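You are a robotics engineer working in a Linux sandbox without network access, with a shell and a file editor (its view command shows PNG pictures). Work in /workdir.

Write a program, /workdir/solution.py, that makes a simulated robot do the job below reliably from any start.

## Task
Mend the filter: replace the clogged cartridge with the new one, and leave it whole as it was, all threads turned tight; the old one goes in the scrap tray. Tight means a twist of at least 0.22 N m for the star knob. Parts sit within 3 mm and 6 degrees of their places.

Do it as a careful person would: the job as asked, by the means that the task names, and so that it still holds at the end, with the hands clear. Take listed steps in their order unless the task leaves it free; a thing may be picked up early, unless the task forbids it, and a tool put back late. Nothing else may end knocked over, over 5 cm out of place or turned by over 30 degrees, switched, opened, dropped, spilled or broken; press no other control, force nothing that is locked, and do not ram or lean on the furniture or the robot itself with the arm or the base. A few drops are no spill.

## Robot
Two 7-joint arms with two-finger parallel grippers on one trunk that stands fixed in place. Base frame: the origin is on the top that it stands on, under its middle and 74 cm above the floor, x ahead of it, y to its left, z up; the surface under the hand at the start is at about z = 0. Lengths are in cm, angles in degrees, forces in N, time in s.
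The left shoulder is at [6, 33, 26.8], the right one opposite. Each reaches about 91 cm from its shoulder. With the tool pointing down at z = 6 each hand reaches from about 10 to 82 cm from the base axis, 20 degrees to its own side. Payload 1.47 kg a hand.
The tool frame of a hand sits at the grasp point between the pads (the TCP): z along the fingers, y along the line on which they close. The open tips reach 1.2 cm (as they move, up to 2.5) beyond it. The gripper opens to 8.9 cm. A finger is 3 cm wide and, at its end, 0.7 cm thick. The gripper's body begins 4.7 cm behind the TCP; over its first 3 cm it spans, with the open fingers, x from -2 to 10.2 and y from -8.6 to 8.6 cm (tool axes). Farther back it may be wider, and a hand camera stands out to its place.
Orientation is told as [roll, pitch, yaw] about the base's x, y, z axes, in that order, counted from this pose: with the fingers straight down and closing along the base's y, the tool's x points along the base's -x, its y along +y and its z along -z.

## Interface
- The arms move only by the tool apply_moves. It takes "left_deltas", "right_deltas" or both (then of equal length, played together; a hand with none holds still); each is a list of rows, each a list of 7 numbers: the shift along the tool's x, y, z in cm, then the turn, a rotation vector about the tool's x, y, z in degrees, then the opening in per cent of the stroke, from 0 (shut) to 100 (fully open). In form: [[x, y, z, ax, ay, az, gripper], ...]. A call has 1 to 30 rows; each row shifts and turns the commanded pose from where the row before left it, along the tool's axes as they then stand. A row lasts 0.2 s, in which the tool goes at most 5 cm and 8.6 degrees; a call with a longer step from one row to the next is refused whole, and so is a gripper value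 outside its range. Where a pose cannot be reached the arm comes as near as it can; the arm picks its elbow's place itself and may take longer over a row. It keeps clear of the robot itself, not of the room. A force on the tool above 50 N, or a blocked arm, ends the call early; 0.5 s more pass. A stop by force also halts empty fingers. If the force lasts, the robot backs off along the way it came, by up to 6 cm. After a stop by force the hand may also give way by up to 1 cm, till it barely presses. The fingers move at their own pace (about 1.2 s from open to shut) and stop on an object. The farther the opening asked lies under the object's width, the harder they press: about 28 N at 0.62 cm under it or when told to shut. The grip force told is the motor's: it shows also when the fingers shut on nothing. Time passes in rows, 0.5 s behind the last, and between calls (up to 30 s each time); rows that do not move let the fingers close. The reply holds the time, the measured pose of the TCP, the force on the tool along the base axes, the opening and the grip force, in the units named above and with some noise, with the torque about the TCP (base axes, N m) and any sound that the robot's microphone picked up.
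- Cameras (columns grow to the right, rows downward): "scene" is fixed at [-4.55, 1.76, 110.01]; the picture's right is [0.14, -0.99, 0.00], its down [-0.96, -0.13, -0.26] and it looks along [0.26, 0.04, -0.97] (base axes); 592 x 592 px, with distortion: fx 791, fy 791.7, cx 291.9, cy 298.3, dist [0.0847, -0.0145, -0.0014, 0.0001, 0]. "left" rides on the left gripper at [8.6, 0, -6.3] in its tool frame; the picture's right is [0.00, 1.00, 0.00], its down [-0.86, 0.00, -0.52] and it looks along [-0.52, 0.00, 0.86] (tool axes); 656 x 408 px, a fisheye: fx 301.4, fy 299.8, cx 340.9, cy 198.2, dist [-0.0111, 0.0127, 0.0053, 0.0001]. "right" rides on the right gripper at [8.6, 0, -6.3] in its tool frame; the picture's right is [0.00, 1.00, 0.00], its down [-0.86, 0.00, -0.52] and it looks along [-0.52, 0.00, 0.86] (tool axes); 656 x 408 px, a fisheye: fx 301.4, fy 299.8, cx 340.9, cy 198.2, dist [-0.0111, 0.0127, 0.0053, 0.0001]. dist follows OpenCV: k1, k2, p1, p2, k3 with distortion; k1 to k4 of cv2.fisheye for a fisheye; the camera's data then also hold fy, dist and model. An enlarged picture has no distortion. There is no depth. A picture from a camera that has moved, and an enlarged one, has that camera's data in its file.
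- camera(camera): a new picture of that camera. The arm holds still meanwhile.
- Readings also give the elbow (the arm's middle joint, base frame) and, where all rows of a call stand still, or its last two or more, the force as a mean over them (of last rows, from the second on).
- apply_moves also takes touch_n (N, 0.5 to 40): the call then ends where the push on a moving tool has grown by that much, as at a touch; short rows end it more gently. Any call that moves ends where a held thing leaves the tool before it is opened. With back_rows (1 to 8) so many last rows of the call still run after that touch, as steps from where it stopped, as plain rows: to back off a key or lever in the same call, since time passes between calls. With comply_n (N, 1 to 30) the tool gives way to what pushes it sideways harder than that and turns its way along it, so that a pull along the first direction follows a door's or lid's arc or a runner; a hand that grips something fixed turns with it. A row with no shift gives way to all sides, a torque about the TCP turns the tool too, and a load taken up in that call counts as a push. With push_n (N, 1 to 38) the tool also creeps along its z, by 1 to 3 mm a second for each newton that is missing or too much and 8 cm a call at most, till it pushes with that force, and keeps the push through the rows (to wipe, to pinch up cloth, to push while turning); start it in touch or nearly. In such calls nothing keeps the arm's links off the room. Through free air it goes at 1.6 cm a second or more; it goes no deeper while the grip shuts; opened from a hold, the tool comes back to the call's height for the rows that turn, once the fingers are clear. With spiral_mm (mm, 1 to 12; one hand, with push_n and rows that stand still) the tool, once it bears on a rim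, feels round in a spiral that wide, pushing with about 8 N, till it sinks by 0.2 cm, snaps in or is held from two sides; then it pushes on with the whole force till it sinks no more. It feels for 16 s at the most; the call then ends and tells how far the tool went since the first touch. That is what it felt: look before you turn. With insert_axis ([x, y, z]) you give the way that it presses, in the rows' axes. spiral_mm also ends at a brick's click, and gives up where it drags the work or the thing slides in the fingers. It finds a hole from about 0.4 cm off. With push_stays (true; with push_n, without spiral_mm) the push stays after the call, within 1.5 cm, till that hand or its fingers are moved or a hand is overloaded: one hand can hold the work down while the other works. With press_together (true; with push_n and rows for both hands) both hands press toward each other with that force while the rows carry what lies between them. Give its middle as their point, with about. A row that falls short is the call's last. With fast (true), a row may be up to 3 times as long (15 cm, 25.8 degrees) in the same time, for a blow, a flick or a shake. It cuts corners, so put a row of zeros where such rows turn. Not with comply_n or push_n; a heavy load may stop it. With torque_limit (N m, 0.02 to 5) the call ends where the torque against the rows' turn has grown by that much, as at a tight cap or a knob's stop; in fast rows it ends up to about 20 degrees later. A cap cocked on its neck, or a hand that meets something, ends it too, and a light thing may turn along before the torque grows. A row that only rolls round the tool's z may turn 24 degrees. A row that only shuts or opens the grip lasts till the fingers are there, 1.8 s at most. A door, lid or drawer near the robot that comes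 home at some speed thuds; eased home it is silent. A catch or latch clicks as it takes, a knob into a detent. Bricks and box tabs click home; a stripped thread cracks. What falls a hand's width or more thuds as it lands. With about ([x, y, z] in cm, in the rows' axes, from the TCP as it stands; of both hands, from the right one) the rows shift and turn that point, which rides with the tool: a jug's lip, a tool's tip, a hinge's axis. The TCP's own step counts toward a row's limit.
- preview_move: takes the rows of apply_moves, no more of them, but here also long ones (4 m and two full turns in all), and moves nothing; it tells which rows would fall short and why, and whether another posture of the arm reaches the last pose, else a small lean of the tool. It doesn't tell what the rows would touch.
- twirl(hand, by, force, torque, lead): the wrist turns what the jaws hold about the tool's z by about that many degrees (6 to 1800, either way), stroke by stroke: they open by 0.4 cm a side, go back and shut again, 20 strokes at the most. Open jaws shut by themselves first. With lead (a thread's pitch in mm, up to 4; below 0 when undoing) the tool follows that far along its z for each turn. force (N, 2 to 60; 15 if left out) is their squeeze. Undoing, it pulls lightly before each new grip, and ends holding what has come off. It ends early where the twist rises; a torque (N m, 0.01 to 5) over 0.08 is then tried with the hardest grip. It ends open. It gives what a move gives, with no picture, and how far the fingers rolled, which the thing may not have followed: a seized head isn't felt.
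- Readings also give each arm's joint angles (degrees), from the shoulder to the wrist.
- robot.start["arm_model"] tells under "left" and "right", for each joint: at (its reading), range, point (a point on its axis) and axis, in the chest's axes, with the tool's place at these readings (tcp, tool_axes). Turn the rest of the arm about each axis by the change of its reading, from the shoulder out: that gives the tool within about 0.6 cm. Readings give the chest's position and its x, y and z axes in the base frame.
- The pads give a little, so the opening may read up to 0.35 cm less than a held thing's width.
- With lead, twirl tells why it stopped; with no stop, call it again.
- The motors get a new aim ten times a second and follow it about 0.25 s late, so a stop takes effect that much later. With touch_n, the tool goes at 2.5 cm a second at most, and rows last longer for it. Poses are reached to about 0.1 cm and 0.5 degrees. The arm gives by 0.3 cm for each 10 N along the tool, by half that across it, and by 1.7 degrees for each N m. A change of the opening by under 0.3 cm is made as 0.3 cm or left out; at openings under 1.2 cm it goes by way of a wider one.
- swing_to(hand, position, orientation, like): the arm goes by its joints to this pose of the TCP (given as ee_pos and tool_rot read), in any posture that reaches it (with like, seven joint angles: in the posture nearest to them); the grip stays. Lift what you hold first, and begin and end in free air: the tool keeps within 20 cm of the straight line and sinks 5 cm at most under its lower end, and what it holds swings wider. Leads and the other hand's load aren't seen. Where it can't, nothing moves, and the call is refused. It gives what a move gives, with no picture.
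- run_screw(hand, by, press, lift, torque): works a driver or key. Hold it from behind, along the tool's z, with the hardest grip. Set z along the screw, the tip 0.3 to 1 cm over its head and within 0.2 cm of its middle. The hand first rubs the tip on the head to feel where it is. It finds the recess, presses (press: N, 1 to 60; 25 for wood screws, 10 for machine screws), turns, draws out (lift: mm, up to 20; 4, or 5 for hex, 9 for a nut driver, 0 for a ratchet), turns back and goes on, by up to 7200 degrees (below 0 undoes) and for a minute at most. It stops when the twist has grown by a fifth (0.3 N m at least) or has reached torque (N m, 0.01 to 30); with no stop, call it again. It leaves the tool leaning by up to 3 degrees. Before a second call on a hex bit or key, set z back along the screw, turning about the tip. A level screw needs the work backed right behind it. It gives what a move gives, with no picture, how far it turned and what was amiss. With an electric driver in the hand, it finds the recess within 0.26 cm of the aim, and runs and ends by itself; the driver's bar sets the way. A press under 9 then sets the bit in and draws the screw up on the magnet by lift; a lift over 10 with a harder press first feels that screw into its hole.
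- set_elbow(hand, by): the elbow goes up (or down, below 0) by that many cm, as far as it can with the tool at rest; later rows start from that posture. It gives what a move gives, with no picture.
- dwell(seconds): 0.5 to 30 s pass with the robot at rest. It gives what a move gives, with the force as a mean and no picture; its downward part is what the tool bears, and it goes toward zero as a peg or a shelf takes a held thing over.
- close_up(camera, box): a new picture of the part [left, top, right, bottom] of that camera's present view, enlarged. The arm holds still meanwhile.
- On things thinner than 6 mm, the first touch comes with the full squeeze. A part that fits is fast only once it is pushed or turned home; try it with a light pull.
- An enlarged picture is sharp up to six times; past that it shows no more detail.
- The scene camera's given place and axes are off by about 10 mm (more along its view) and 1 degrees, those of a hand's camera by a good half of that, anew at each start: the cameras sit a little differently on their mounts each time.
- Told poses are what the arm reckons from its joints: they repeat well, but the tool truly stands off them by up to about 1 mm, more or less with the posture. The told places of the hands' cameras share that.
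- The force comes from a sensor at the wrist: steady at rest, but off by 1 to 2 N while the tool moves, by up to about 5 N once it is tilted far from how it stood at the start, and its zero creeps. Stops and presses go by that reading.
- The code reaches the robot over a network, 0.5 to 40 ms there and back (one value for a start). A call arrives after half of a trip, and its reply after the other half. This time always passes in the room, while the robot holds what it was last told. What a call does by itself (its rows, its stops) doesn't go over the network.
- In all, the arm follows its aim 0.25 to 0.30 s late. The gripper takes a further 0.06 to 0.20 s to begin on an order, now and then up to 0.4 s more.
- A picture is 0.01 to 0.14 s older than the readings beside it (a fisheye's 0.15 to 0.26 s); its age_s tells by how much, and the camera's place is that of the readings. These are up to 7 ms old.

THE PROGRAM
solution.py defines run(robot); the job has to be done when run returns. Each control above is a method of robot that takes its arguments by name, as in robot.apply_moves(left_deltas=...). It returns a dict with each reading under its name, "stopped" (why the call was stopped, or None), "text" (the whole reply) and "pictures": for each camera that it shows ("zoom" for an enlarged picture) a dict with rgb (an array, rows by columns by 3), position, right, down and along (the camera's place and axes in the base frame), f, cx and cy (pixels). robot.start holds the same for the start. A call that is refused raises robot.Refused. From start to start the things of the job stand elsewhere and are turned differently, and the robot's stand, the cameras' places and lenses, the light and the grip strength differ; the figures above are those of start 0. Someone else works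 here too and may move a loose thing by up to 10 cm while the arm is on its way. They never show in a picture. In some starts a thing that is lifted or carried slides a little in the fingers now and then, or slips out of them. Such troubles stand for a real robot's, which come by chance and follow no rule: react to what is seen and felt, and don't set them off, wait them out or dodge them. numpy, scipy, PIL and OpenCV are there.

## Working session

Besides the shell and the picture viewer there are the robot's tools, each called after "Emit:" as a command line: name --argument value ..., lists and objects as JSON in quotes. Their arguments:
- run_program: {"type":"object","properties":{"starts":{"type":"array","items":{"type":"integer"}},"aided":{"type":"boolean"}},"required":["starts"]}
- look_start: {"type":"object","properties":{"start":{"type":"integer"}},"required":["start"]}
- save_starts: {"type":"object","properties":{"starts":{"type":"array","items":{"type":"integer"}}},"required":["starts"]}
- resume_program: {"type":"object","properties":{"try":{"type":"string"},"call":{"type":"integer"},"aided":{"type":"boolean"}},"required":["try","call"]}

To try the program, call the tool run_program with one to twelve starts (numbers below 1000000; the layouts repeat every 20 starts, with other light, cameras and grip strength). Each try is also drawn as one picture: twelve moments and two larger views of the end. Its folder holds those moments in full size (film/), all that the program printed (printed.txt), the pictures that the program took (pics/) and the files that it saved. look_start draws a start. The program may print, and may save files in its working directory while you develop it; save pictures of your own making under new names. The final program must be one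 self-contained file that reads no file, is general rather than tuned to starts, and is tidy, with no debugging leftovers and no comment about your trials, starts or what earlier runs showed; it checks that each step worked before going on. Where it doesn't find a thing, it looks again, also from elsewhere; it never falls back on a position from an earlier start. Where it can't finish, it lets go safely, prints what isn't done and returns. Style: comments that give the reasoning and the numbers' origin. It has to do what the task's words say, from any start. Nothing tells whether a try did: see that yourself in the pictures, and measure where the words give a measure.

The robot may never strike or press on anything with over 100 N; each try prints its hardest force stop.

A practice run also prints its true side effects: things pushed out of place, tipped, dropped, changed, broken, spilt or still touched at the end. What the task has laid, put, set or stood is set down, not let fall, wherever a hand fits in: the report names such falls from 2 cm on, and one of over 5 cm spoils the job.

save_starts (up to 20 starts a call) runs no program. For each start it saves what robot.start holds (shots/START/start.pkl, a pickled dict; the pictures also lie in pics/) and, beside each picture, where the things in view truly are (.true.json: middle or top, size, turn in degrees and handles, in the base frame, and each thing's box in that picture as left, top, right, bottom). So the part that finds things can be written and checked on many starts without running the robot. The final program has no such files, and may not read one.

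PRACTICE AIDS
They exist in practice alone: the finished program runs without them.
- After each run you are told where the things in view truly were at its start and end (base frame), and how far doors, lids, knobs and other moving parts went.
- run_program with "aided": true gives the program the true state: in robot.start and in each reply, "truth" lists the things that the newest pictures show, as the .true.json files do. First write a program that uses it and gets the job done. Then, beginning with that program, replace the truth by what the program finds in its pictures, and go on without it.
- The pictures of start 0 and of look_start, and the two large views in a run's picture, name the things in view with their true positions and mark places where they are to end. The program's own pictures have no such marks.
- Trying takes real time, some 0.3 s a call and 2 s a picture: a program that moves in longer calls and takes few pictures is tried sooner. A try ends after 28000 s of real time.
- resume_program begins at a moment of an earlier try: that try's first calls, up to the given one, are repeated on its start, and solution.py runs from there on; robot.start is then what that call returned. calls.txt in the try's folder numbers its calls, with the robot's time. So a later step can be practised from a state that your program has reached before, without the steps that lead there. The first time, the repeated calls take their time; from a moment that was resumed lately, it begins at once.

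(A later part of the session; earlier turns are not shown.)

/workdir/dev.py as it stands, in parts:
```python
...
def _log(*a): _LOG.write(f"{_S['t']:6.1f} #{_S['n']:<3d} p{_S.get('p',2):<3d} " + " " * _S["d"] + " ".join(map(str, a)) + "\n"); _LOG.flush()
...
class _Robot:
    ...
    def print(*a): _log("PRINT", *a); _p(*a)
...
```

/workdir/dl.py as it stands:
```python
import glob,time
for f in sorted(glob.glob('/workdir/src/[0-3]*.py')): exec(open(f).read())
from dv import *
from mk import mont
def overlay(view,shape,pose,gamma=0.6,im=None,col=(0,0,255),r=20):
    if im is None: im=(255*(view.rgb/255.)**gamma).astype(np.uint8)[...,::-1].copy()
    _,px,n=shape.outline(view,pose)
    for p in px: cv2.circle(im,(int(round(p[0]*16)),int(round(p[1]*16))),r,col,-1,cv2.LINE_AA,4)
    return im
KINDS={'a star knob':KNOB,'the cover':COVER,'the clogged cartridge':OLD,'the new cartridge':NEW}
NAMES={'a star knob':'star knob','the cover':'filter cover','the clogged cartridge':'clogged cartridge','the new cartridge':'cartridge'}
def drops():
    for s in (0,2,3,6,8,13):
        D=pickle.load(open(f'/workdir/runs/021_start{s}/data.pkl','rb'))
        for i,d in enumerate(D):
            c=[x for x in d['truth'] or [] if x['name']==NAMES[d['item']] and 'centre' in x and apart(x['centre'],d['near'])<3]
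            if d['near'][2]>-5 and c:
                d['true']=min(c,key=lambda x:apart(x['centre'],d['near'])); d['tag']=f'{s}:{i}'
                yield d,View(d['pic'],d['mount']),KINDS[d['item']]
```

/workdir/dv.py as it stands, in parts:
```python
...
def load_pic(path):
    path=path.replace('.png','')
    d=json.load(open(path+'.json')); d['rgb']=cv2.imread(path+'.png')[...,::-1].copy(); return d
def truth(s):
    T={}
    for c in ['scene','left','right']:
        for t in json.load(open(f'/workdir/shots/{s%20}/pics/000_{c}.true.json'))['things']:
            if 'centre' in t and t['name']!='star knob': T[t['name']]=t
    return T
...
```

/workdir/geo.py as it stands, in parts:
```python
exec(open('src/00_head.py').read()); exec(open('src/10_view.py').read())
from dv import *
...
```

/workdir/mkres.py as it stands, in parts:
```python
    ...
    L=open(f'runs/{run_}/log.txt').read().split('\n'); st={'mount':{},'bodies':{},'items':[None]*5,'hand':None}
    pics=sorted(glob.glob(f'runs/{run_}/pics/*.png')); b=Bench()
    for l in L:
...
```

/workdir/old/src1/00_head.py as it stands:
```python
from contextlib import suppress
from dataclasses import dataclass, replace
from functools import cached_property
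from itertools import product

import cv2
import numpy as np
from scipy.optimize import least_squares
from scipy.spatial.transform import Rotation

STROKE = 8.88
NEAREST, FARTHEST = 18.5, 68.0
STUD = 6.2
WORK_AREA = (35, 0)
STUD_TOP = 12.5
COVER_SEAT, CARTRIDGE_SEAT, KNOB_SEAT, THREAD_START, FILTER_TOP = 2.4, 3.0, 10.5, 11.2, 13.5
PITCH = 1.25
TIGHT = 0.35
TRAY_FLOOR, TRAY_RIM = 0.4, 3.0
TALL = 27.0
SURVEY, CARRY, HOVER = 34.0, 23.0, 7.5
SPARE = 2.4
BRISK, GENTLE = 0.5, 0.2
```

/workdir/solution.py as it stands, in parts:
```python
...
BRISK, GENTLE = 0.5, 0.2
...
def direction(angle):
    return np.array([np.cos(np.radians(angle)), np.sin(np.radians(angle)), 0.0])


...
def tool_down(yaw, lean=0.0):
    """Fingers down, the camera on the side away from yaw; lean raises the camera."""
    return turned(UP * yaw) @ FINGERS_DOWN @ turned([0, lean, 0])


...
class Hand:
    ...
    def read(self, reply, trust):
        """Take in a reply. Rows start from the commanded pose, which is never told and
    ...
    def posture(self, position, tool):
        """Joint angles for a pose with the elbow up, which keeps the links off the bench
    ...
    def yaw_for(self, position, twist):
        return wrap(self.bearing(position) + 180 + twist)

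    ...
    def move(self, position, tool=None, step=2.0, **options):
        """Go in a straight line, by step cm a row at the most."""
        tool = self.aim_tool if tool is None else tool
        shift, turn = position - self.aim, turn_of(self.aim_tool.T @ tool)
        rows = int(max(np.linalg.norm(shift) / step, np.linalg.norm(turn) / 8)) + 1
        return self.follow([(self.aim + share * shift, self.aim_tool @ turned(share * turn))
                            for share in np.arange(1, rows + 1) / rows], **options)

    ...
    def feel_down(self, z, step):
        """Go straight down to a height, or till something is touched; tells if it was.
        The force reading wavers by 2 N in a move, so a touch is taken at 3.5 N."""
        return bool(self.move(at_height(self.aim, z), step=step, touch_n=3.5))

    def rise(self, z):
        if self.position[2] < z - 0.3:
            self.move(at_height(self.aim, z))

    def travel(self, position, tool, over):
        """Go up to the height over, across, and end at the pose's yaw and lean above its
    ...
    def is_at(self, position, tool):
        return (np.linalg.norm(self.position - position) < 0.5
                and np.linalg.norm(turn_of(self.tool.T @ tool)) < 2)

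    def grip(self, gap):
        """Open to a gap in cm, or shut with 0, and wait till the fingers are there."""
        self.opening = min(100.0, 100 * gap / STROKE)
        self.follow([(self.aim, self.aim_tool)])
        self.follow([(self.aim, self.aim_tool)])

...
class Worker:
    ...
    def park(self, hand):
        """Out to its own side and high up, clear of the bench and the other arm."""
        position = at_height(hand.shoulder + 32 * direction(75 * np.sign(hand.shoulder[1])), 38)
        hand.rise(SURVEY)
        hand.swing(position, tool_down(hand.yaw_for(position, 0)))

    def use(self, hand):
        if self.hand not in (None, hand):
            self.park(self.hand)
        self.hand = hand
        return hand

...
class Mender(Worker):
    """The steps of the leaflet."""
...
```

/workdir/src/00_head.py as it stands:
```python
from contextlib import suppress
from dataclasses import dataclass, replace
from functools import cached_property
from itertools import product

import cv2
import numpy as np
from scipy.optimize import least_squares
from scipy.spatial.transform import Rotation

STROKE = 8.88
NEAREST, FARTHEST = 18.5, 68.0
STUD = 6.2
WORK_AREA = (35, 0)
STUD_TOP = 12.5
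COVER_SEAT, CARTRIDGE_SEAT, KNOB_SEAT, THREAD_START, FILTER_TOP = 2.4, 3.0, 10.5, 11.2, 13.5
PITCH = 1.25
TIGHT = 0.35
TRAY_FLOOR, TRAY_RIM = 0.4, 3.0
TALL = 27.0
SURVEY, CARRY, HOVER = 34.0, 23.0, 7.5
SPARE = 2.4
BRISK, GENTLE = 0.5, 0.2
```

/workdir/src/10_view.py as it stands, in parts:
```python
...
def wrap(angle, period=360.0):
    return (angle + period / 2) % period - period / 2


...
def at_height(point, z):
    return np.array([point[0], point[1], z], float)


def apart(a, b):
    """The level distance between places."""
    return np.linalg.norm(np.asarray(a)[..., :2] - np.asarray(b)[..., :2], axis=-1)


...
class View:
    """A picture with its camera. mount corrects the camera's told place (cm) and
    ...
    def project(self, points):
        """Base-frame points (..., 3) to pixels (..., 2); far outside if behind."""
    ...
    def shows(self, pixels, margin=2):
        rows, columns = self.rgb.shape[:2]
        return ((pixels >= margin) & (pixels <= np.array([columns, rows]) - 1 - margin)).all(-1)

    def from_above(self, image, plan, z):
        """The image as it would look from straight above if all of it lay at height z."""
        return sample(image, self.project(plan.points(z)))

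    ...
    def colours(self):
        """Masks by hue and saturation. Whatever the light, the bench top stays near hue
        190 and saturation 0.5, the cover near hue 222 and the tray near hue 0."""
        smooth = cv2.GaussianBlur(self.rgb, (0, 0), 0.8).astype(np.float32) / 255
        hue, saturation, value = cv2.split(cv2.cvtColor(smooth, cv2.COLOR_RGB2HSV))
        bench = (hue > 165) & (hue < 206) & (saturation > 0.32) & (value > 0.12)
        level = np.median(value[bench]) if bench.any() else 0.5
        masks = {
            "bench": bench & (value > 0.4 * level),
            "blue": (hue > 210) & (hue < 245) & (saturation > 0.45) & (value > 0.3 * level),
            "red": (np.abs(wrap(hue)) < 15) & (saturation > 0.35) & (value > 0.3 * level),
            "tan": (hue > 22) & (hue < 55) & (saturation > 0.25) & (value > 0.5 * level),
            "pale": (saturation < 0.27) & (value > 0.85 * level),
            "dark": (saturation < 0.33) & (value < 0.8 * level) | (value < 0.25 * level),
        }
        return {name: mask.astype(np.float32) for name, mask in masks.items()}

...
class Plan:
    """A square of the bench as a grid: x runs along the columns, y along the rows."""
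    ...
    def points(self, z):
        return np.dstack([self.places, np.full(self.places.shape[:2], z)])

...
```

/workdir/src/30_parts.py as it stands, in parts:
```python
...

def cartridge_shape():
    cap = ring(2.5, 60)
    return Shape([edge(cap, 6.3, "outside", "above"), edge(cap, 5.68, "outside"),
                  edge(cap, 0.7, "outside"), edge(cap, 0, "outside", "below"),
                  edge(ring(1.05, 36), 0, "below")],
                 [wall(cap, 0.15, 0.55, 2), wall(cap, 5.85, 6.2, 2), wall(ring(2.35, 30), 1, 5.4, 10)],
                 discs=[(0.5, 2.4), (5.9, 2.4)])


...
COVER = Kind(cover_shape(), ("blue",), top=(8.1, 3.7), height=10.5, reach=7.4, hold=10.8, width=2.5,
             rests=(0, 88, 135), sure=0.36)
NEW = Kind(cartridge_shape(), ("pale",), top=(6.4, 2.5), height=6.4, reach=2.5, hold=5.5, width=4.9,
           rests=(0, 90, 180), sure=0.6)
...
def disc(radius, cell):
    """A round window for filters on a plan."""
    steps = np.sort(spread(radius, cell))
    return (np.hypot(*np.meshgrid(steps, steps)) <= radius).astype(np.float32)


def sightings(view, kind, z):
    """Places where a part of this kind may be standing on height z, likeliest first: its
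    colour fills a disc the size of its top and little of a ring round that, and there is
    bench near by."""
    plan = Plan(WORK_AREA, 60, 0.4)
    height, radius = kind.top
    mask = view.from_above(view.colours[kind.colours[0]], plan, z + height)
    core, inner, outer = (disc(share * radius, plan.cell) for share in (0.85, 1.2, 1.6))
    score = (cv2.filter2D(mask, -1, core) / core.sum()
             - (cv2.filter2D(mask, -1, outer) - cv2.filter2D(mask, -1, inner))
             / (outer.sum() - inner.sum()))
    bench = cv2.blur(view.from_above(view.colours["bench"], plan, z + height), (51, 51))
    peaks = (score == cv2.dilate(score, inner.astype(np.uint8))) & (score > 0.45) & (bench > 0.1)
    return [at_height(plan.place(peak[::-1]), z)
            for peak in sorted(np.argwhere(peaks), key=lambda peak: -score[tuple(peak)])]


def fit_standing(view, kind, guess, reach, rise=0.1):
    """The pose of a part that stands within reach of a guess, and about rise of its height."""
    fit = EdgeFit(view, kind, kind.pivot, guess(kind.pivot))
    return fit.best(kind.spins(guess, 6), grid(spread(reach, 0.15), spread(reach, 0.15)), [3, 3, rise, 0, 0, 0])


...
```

View /workdir/v/a.png

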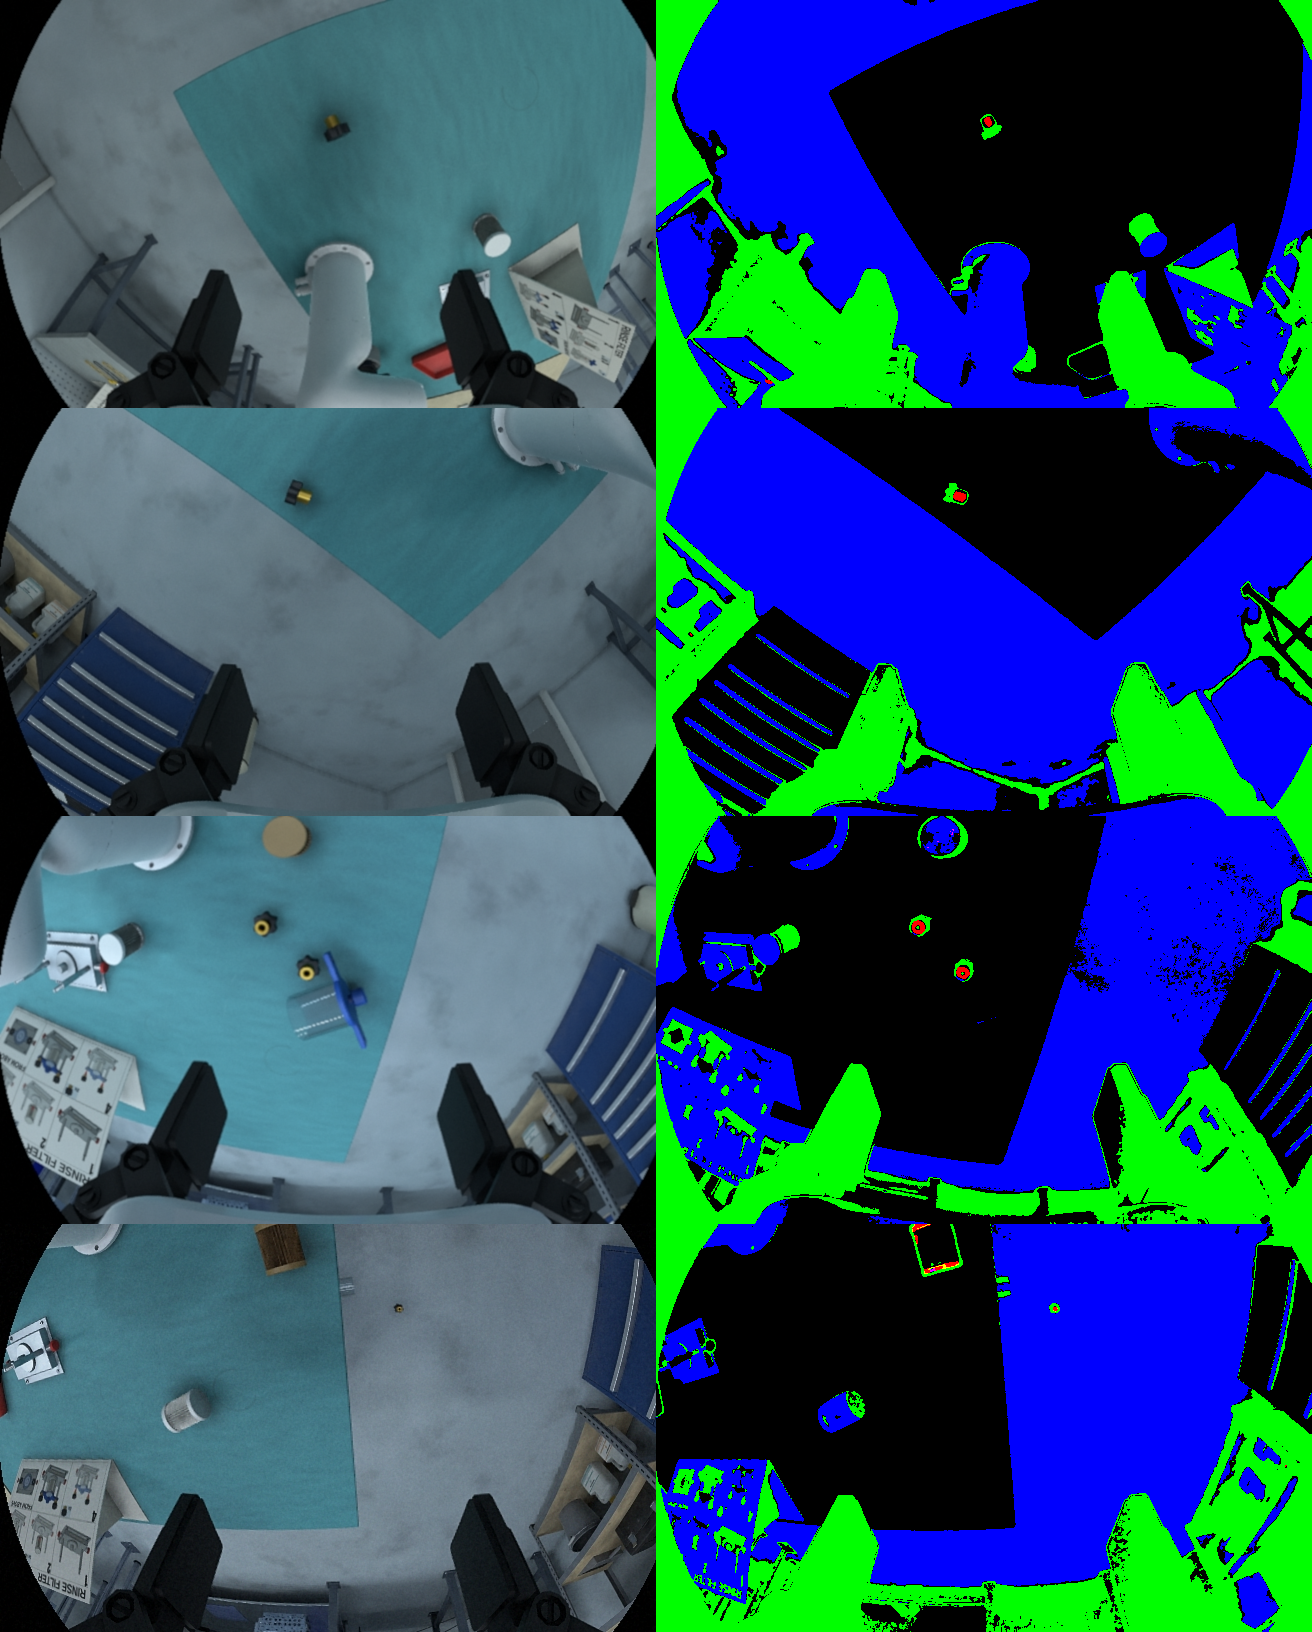

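```bash
cd /workdir && python - <<'E'
s=open('src/10_view.py').read()
s=s.replace('''"tan": (hue > 22) & (hue < 55) & (saturation > 0.25) & (value > 0.5 * level),''','''"tan": (hue > 13) & (hue < 65) & (saturation > 0.12) & (value > 0.15 * level),''')
s=s.replace('''"red": (np.abs(wrap(hue)) < 15)''','''"red": (np.abs(wrap(hue)) < 12)''')
s=s.replace('''"dark": (saturation < 0.33) & (value < 0.8 * level) | (value < 0.25 * level),''','''"dark": (saturation < 0.33) & (value < 0.85 * level) | (value < 0.4 * level),''')
open('src/10_view.py','w').write(s)
s=open('src/30_parts.py').read()
a=s.index("def sightings"); b=s.index("def fit_standing")
s=s[:a]+'''def sightings(view, kind, z):
    """Points at which a part of this kind may show, each with how likely it is: its colours
    gather in a patch of its size, best with bench all round."""
    plan = Plan(WORK_AREA, WORK_SPAN, 0.4)
    height, radius = kind.top
    mask, bench = (view.from_above(view.mask(colours), plan, z + height) for colours in (kind.colours, ["bench"]))
    size = radius / plan.cell
    patch = cv2.GaussianBlur(mask, (0, 0), 0.6 * size) - cv2.GaussianBlur(mask, (0, 0), 1.5 * size)
    bench = cv2.GaussianBlur(bench, (0, 0), 6 / plan.cell)
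    peaks = (patch == cv2.dilate(patch, disc(radius, plan.cell).astype(np.uint8))) & (patch > 0.1) & (bench > 0.1)
    return list(zip(plan.points(z + height)[peaks], (patch + bench)[peaks]))


'''+s[b:]
open('src/30_parts.py','w').write(s)
s=open('src/00_head.py').read()
s=s.replace("WORK_AREA = (35, 0)","WORK_AREA, WORK_SPAN = (35, 0), 72")
open('src/00_head.py','w').write(s)
E
cat > t5.py <<'E'
from dl import *
import sys,re
def rep(tag,v,k,c,z=0):
    S=sorted(sightings(v,k,z),key=lambda s:-s[1])
    def off(p):
        s=p-v.position; return apart(p+s*(c[2]-p[2])/s[2],c)
    hit=[(i,round(float(s),2),round(float(off(p)),1)) for i,(p,s) in enumerate(S) if off(p)<(4.5 if k is COVER else 3)]
    return tag+' '+str(hit[:1])+' '+str([round(float(s),2) for p,s in S[:3] if off(p)>3])
o=[]
for d,v,k in drops():
    if d['kind']!='wide': continue
    c=np.array(d['true']['centre']); px=v.project(c)
    if not v.shows(px,8): continue
    o.append(rep(d['tag']+d['item'][4:8]+str(d['true']['tilt']),v,k,c))
for i in range(0,len(o),3): print(' | '.join(o[i:i+3]))
for r in sorted(glob.glob('runs/01[24]_start*')):
    T=truth(int(r.split('start')[1])); P=[p for p in sorted(glob.glob(r+'/pics/*.png')) if 'zoom' not in p][3:9]; o=[]
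    for i,p in enumerate(P):
        v=View(load_pic(p))
        k,n,z=(COVER,'filter cover',2.4) if i<2 else (NEW,'cartridge',0)
        if n not in T: continue
        c=at_height(T[n]['centre'],z+k.top[0])
        if v.shows(v.project(c),8): o.append(rep(p[-9:-7],v,k,c,z))
    print(r[5:],' | '.join(o))
E
python t5.py
```

```text
0:0ar k65 [(0, 1.48, 0.1)] [1.28, 0.98] | 0:2ar k65 [(0, 1.48, 0.5)] [1.29, 1.17] | 0:4ar k65 [(0, 1.5, 0.2)] [0.55, 0.31]
0:8ar k65 [(0, 1.52, 0.4)] [1.46, 1.24] | 0:10ar k65 [(0, 1.52, 0.4)] [1.29, 1.17] | 0:12ar k65 [(1, 1.21, 0.7)] [1.48]
0:22clog90 [(0, 1.35, 0.1)] [] | 0:24clog90 [(0, 1.27, 0.6)] [] | 0:26clog90 [(0, 1.22, 0.2)] []
0:30new 90 [(0, 1.2, 1.3)] [0.96, 0.95] | 0:32new 90 [(2, 0.94, 1.5)] [0.98, 0.94] | 0:34new 90 [(0, 1.24, 0.4)] [1.12, 1.12]
2:0ar k70 [(0, 0.95, 0.7)] [0.87, 0.84] | 2:2ar k70 [(0, 0.86, 0.7)] [0.83, 0.8] | 2:4ar k70 [(1, 0.91, 0.9)] [1.06, 0.9]
2:8ar k180 [(0, 1.45, 0.2)] [0.97, 0.89] | 2:10ar k180 [(0, 1.23, 0.1)] [0.9, 0.8] | 2:12ar k180 [(0, 1.43, 0.2)] [1.01, 0.95]
2:16cove88 [(2, 0.45, 3.4)] [0.6, 0.57, 0.45] | 2:18cove88 [(0, 0.49, 3.5)] [0.49] | 2:20cove88 [(2, 0.42, 3.3)] [0.63, 0.57, 0.42]
2:24clog90 [(0, 1.08, 0.5)] [1.07, 0.58] | 2:26clog90 [(0, 1.08, 0.1)] [0.77, 0.57] | 3:0ar k90 [(0, 1.27, 0.1)] [1.1, 1.02]
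3:2ar k90 [(0, 1.27, 0.6)] [1.21, 1.16] | 3:4ar k90 [(0, 1.17, 0.2)] [0.64] | 3:8ar k180 [(0, 1.5, 0.2)] [1.39, 1.11]
3:10ar k180 [(0, 1.47, 0.5)] [1.19, 1.18] | 3:22clog0 [(0, 1.26, 0.5)] [1.06] | 3:24clog0 [(0, 1.13, 0.7)] [0.97]
3:26clog0 [(0, 1.14, 0.7)] [] | 3:30new 90 [(0, 1.16, 0.4)] [1.06, 1.06] | 3:32new 90 [(2, 0.88, 1.8)] [0.93, 0.93]
3:34new 90 [(0, 1.08, 0.1)] [0.88, 0.68] | 6:0ar k180 [(0, 1.52, 0.3)] [1.13, 0.97] | 6:2ar k180 [(0, 1.5, 0.2)] [1.31, 1.15]
6:4ar k180 [(0, 1.26, 0.2)] [0.54] | 6:8ar k180 [(0, 1.51, 0.1)] [1.46, 1.13] | 6:10ar k180 [(0, 1.45, 0.2)] [1.32, 1.27]
6:12ar k180 [(0, 1.38, 0.3)] [1.3] | 6:16cove88 [(0, 1.04, 3.1)] [1.04, 0.24] | 6:18cove88 [(1, 0.68, 3.1)] [0.69, 0.68]
6:20cove88 [(0, 1.04, 2.8)] [] | 6:24clog0 [(0, 1.33, 1.1)] [1.05, 1.01] | 6:26clog0 [(0, 1.1, 0.5)] [1.04, 1.02]
6:28clog0 [(0, 1.35, 0.5)] [0.84, 0.83] | 8:22clog90 [(0, 1.28, 0.2)] [] | 8:24clog90 [(0, 1.24, 0.7)] []
8:26clog90 [(0, 1.2, 0.1)] [] | 8:30new 90 [(0, 1.43, 1.7)] [1.07, 1.01] | 8:32new 90 [(0, 1.4, 1.6)] [0.93, 0.92]
13:0ar k90 [(0, 1.51, 0.3)] [1.15, 0.97] | 13:2ar k90 [(0, 1.49, 0.2)] [1.19, 1.08] | 13:4ar k90 [(0, 1.37, 0.2)] [0.52]
13:16cove88 [(0, 1.1, 1.7)] [] | 13:20cove88 [(0, 1.03, 2.1)] [] | 13:24clog0 [(0, 1.34, 0.6)] []
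13:26clog0 [(0, 1.29, 0.5)] [] | 13:28clog0 [(0, 1.25, 0.7)] []
012_start0 sc [(0, 0.97, 0.4)] [] | _l [(0, 1.01, 0.8)] [0.63] | _l [(0, 1.4, 0.0)] [0.96, 0.96] | _l [(0, 1.37, 0.9)] [1.0, 1.0] | _l [(0, 1.31, 0.4)] [0.97, 0.83]
012_start10 sc [(0, 0.68, 0.6)] [] | _l [(0, 1.07, 0.4)] [] | _l [(0, 1.32, 0.4)] [0.99, 0.98] | _l [(0, 1.27, 1.0)] [1.03, 1.0] | _l [(0, 1.19, 0.7)] [0.87, 0.74]
012_start11 sc [] [0.57, 0.49] | ri [(0, 1.04, 0.7)] [0.68] | ri [(0, 1.3, 1.7)] [0.99, 0.95] | ri [(0, 1.27, 0.6)] [0.96, 0.96]
012_start13 sc [] [] | _l [(0, 1.04, 0.8)] [0.67] | _l [(0, 1.34, 0.5)] [0.96, 0.92] | _l [(0, 1.27, 1.0)] [1.02, 0.97] | _l [(0, 1.24, 0.6)] [0.98, 0.8]
012_start14 sc [] [0.52] | ri [(0, 1.08, 1.3)] [0.68, 0.61] | ri [(0, 1.34, 0.9)] [0.97, 0.94] | ri [(0, 1.38, 1.1)] [1.03, 0.98]
012_start15 sc [] [] | ri [(0, 1.1, 0.2)] [0.66, 0.62] | ri [(0, 1.35, 0.2)] [1.01, 1.0] | ri [(0, 0.99, 0.2)] [0.92, 0.91] | ri [(0, 1.13, 0.2)] [0.97, 0.9] | ri [(0, 1.19, 0.2)] [0.86, 0.84]
012_start17 sc [(0, 1.03, 1.4)] [] | _l [(0, 1.02, 0.6)] [] | _l [(0, 1.32, 1.8)] [1.02, 0.98] | _l [(0, 1.34, 2.3)] [0.98, 0.97] | _l [(0, 1.29, 0.7)] [0.99, 0.85]
012_start18 sc [(0, 0.75, 3.5)] [0.75] | ri [(0, 1.13, 0.4)] [0.68, 0.59] | ri [(0, 1.11, 0.8)] [1.02, 0.97] | ri [(0, 1.24, 0.1)] [1.06, 0.99]
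012_start6 sc [(0, 1.05, 1.6)] [] | ri [(0, 1.13, 0.4)] [0.63] | ri [(0, 1.33, 0.5)] [1.03, 1.0] | ri [(0, 1.35, 0.7)] [1.03, 1.02]
012_start9 sc [(0, 1.08, 0.4)] [] | _l [(0, 1.11, 0.6)] [0.6] | _l [(0, 1.4, 1.0)] [0.99, 0.96] | _l [(0, 1.41, 1.6)] [1.06, 1.0] | _l [(0, 1.33, 0.7)] [1.0, 0.9]
014_start0 sc [(0, 0.97, 0.4)] [] | _l [(0, 1.1, 0.6)] [0.63, 0.63] | _l [(0, 1.41, 0.9)] [1.03, 1.0] | _l [(0, 1.4, 0.0)] [0.96, 0.95] | _l [(0, 1.37, 0.9)] [1.0, 0.99]
014_start1 sc [(0, 0.93, 1.4)] [] | ri [(0, 1.1, 0.8)] [0.68] | ri [(0, 1.07, 2.3)] [0.99, 0.95] | ri [(0, 1.32, 0.5)] [1.02, 1.01]
014_start11 sc [(0, 0.69, 2.5)] [0.56, 0.5] | _l [(0, 1.02, 0.2)] [0.62, 0.58] | _l [(0, 1.14, 0.6)] [0.98, 0.97] | _l [(0, 1.28, 0.3)] [0.95, 0.88] | _l [(0, 1.27, 0.3)] [0.93, 0.88]
014_start18 sc [] [] | ri [(0, 1.11, 0.2)] [] | ri [(0, 1.11, 1.1)] [0.98, 0.94] | ri [(0, 1.11, 0.8)] [1.03, 0.98] | ri [(0, 1.23, 0.1)] [1.05, 0.99]
014_start2 sc [] [] | ri [(0, 1.11, 0.7)] [] | ri [(0, 1.34, 0.1)] [0.98, 0.94] | ri [(0, 1.36, 0.9)] [1.05, 1.03] | ri [(0, 1.32, 1.0)] [1.03, 1.0]
014_start3 sc [(0, 1.01, 3.0)] [1.01, 0.57, 0.5] | _l [(0, 1.12, 0.3)] [0.62, 0.58] | _l [(0, 1.17, 0.9)] [1.04, 1.02] | _l [(0, 1.21, 1.2)] [0.99, 0.98] | _l [(0, 1.1, 1.2)] [1.02, 1.01] | _l [(0, 0.95, 0.5)] [0.94, 0.93]
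014_start4 sc [(0, 1.01, 3.4)] [1.01, 0.75, 0.51] | _l [(0, 1.09, 0.8)] [0.62, 0.59] | _l [(0, 1.35, 0.6)] [0.97, 0.97] | _l [(0, 1.36, 0.8)] [1.04, 0.89] | _l [(0, 1.22, 0.8)] [1.05, 1.0]
014_start5 sc [] [] | _l [(0, 1.11, 0.9)] [0.7, 0.25] | _l [(0, 1.37, 0.6)] [0.92, 0.91] | _l [(0, 1.36, 0.5)] [1.04, 0.99] | _l [(0, 1.25, 0.7)] [0.92, 0.83]
014_start6 sc [(0, 1.02, 1.6)] [] | _l [(0, 1.11, 0.6)] [0.59, 0.57] | _l [(0, 1.33, 0.6)] [1.03, 1.03] | _l [(0, 1.34, 1.1)] [0.95, 0.95] | _l [(0, 1.33, 0.9)] [1.03, 1.02]
014_start7 sc [(0, 0.75, 0.0)] [] | _l [(0, 1.08, 1.1)] [0.64, 0.59] | _l [(0, 1.37, 1.3)] [1.01, 0.94] | _l [(0, 1.4, 1.1)] [0.95, 0.91] | _l [(0, 1.4, 1.5)] [1.0, 0.95]
014_start8 sc [(0, 1.09, 0.6)] [] | _l [(0, 1.14, 0.3)] [0.69] | _l [(0, 1.41, 0.2)] [1.0, 0.99] | _l [(0, 1.4, 0.4)] [0.98, 0.97] | _l [(0, 1.41, 0.7)] [1.04, 1.02]
014_start9 sc [(0, 1.08, 0.4)] [] | _l [(0, 1.15, 0.4)] [0.63, 0.58] | _l [(0, 1.41, 0.4)] [1.04, 1.04] | _l [(0, 1.4, 1.0)] [0.98, 0.96] | _l [(0, 1.41, 1.6)] [1.06, 1.03]
```

```bash
cd /workdir && python - <<'E'
import pickle,numpy as np
s=pickle.load(open('shots/0/start.pkl','rb'))
m=s['arm_model']['left']
for k,v in m.items(): print(k,np.round(v,2).tolist())
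E
cp -r src /tmp/srcnew; cat old/src1/*.py dev.py > solution.py; cat >> solution.py <<'E'

def _run(robot):
    m=Mender(robot)
    for h in m.hands: m.park(h)
    h=m.use(m.hands[0]); h.grip(3.4)
    for r,leans in((52,(0,-15,-25,45,60,70,75,80,85,90)),(44,(70,80)),(60,(80,))):
        p=h.shoulder+r*direction(18); p=at_height(p,23); yaw=h.yaw_for(p,0)
        h.travel(p,tool_down(yaw),23)
        for lean in leans:
            t=tool_down(yaw,lean)
            j=h.posture(at_height(p,3),t)
            h.move(at_height(p,14),t); ok=h.is_at(at_height(p,14),t)
            h.feel_down(7,BRISK); h.feel_down(0.5,GENTLE)
            _log('LEAN',r,lean,ok,h.position,h.joints,None if j is None else j.round(),h.reply['left_elbow'],h.reply['left_force'],h.reply['left_ft_torque'],h.reply['stopped'])
            if lean in(80,): robot.camera(camera='scene'); robot.camera(camera='left')
            h.rise(14)
        h.move(at_height(p,14),tool_down(yaw)); _log('BACK',h.joints)
E
```

```text
at [-88.73, -14.11, 20.18, 101.14, 4.84, 92.12, 111.07]
range [[-175.0, 175.0], [-116.0, 118.0], [-175.0, 175.0], [-3.0, 181.0], [-175.0, 175.0], [-95.0, 178.0], [-175.0, 175.0]]
point [[6.0, 33.0, 0.0], [6.0, 33.0, 0.0], [5.84, 25.86, 28.42], [7.76, 30.59, 29.62], [20.57, 62.03, 38.61], [20.57, 62.03, 38.61], [23.3, 69.12, 28.91]]
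axis [[0.0, 0.0, -1.0], [-1.0, 0.02, 0.0], [0.01, 0.24, -0.97], [-0.93, 0.36, 0.08], [-0.36, -0.93, -0.04], [-0.93, 0.36, -0.0], [-0.0, -0.0, 1.0]]Traceback (most recent call last):
  File "<stdin>", line 4, in <module>
    return _wrapfunc(a, 'round', decimals=decimals, out=out)
    return _wrapit(obj, method, *args, **kwds)
    result = getattr(arr, method)(*args, **kwds)
numpy._core._exceptions._UFuncOutputCastingError: Cannot cast ufunc 'multiply' output from dtype('float64') to dtype('bool') with casting rule 'same_kind'
```

Emit:
run_program --starts '[0]' --aided true

```text
start 0: the program ran to its end; ended at 178 s after 74 calls; force stops 0; side effects: pressed on filter bench with the arm or base; picture: runs/022_start0/film.png
truly, at the start (base frame, cm): cartridge middle [34.2, 32.8, 3.2], turned 28.0 degrees; filter cover middle [29.0, 12.0, 7.7], turned -90.0 degrees; star knob middle [29.0, 18.2, 12.0], turned -90.0 degrees; star knob middle [29.0, 5.8, 12.0], turned -90.0 degrees; clogged cartridge middle [29.0, 12.0, 6.2], turned -90.0 degrees; scrap tray top [21.6, -13.9, 0.4], turned -72.0 degrees; leaflet middle [54.5, 0.7, 13.3], turned -73.0 degrees; scrap tray middle [21.6, -13.9, 1.5], turned -72.0 degrees
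truly, at the end (base frame, cm): cartridge middle [34.2, 32.8, 3.2], turned 28.0 degrees; filter cover middle [29.0, 12.0, 7.7], turned -90.0 degrees; star knob middle [29.0, 18.2, 12.0], turned -90.0 degrees; star knob middle [29.0, 5.8, 12.0], turned -90.0 degrees; clogged cartridge middle [29.0, 12.0, 6.2], turned -90.0 degrees; scrap tray top [21.6, -13.9, 0.4], turned -72.0 degrees; white strainer block middle [25.5, -80.5, 0.7], turned -90.0 degrees
```

```bash
cd /workdir && grep -E "LEAN|BACK|STOP|Error" runs/022_start0/log.txt | cut -c1-330
```

```text
  24.5 #9   p2   LEAN 52 0 True [55.54 49.12  2.49] [-40.2  29.6  22.9 116.3 -18.8  37.4  12.8] [-18.  27.   0. 117.  -0.  36.  -0.] [21.6, 43.5, 49.91] [-0.1, 0.0, 0.6] [-0.03, 0.02, 0.01] stopped in row 25 (left hand): the force on the tool changed by as much as was asked; the commanded pose now lies on the row's line, as far 
  35.9 #13  p2   LEAN 52 -15 True [55.45 49.01  2.78] [-37.8  38.5  23.4  99.  -16.   61.3  10.8] [-18.  36.   0.  99.  -0.  60.   0.] [24.71, 44.81, 46.78] [-0.2, 0.2, 0.5] [-0.05, 0.02, 0.0] stopped in row 24 (left hand): the force on the tool changed by as much as was asked; the commanded pose now lies on the row's line, as f
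  47.4 #17  p2   LEAN 52 -25 True [55.52 49.09  2.88] [-34.5  46.5  22.2  84.8 -15.1  77.1   9.6] [-18.  44.   0.  85.  -0.  76.   0.] [27.41, 45.32, 43.41] [-0.3, 0.2, 0.5] [-0.05, 0.04, 0.0] stopped in row 23 (left hand): the force on the tool changed by as much as was asked; the commanded pose now lies on the row's line, as f
  60.5 #21  p2   LEAN 52 45 True [55.5  49.1   2.82] [  7.1  36.4 -29.8 144.4 -17.3 -44.7  25.2] [-18.  32.   0. 146.  -0. -42.   0.] [27.2, 32.99, 47.7] [-0.2, 0.1, 0.4] [-0.04, 0.0, -0.04] stopped in row 24 (left hand): the force on the tool changed by as much as was asked; the commanded pose now lies on the row's line, as far
  72.6 #25  p2   LEAN 52 60 True [55.54 48.99  2.56] [  8.5  51.1 -27.3 143.   -3.4 -69.9  23.1] [-18.  45.  -0. 144.  -0. -69.   0.] [31.79, 31.6, 41.59] [0.1, 0.3, 0.7] [-0.06, 0.0, -0.05] stopped in row 26 (left hand): the force on the tool changed by as much as was asked; the commanded pose now lies on the row's line, as far
  84.0 #29  p2    STOP apply_moves stopped in row 24 (left hand): the arm was blocked (hand on something outside); the commanded pose is now the measured one
  84.0 #29  p2   LEAN 52 70 True [55.47 49.11  2.92] [  6.7  59.4 -24.2 139.3   3.4 -83.3  23.1] [-18.  55.   0. 139.  -0. -84.   0.] [33.71, 31.9, 37.59] [0.2, 0.6, -0.2] [-0.04, 0.0, -0.06] stopped in row 24 (left hand): the arm was blocked (hand on something outside); the commanded pose is now the measured one
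  92.8 #33  p2    STOP apply_moves stopped in row 13 (left hand): the arm was blocked (hand on something outside); the commanded pose is now the measured one
  92.8 #33  p2   LEAN 52 75 True [55.49 49.03  5.26] [  6.5  59.2 -23.9 139.4   5.5 -88.1  22.8] [-18.  60.   0. 136.  -0. -91.   0.] [33.7, 32.0, 37.68] [0.0, 0.6, -0.1] [-0.03, -0.01, -0.07] stopped in row 13 (left hand): the arm was blocked (hand on something outside); the commanded pose is now the measured one
  99.7 #36  p2    STOP apply_moves stopped in row 14 (left hand): the arm was blocked (hand on something outside); the commanded pose is now the measured one
 102.1 #37  p2    STOP apply_moves stopped in row 10 (left hand): the arm was blocked (hand on something outside); the commanded pose is now the measured one
 102.1 #37  p2   LEAN 52 80 True [55.49 49.11  7.72] [  5.3  58.7 -22.9 139.1   7.1 -93.   21.8] [-45.  70.  26. 133. -12. -94. -28.] [33.6, 32.51, 37.89] [0.0, 0.5, -0.3] [-0.01, -0.02, -0.06] stopped in row 10 (left hand): the arm was blocked (hand on something outside); the commanded pose is now the measured one
 108.0 #42  p4    STOP apply_moves stopped in row 12 (left hand): the arm was blocked (hand on something outside); the commanded pose is now the measured one
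 110.2 #43  p4    STOP apply_moves stopped in row 9 (left hand): the arm was blocked (hand on something outside); the commanded pose is now the measured one
 110.2 #43  p4   LEAN 52 85 True [55.5  48.93  9.66] [ 18.8  65.6 -35.8 139.1  14.4 -94.8  36.4] [-58.  81.  36. 131. -24. -94. -44.] [33.88, 26.81, 34.99] [0.2, 0.6, -0.3] [-0.01, -0.02, -0.07] stopped in row 9 (left hand): the arm was blocked (hand on something outside); the commanded pose is now the measured one
 114.3 #46  p4    STOP apply_moves stopped in row 9 (left hand): the arm was blocked (hand on something outside); the commanded pose is now the measured one
 116.3 #47  p4    STOP apply_moves stopped in row 4 (left hand): the arm was blocked (hand on something outside); the commanded pose is now the measured one
 116.3 #47  p4   LEAN 52 90 True [55.33 49.15 12.21] [ 28.4  72.3 -45.6 140.1  21.3 -94.5  48.5] [-63.  89.  39. 127. -33. -94. -51.] [33.29, 22.52, 32.2] [0.1, 0.6, -0.4] [0.0, -0.05, -0.07] stopped in row 4 (left hand): the arm was blocked (hand on something outside); the commanded pose is now the measured one
 121.2 #49  p4   BACK [  11.5   62.4  -69.3   68.9 -123.4  -82.7  147.9]
 141.8 #56  p4    STOP apply_moves stopped in row 18 (left hand): the arm was blocked (forearm on something outside); the commanded pose is now the measured one
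 141.8 #56  p4   LEAN 44 70 True [47.76 46.77  5.27] [-59.3  63.7  36.3 154.8  -7.5 -94.  -39.1] [-63.  72.  38. 152. -12. -94. -46.] [22.99, 55.61, 36.02] [-0.1, 0.6, -0.3] [-0.04, -0.02, -0.08] stopped in row 18 (left hand): the arm was blocked (forearm on something outside); the commanded pose is now the measured one
 151.1 #60  p4    STOP apply_moves stopped in row 9 (left hand): the arm was blocked (forearm on something outside); the commanded pose is now the measured one
 151.1 #60  p4   LEAN 44 80 True [47.93 46.4   7.69] [-82.8  90.2  50.3 154.9 -26.3 -92.3 -73.4] [ 41.  91. -42. 148.  31. -94.  67.] [13.7, 61.61, 23.39] [0.1, 0.6, -0.3] [-0.02, -0.03, -0.08] stopped in row 9 (left hand): the arm was blocked (forearm on something outside); the commanded pose is now the measured one
 155.2 #64  p6   BACK [ -66.    63.1   86.9  100.6  116.1  -82.4 -130.1]
 173.8 #70  p6    STOP apply_moves stopped in row 5 (left hand): the arm was blocked (forearm on something outside); the commanded pose is now the measured one
 173.8 #70  p6   LEAN 60 80 True [63.09 51.52  6.88] [-1.820e+01  5.740e+01  1.000e-01  1.241e+02 -2.000e-01 -8.130e+01
 177.8 #74  p8   BACK [-18.4  29.5   0.4  91.6  -0.3  58.8   0.2]
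```

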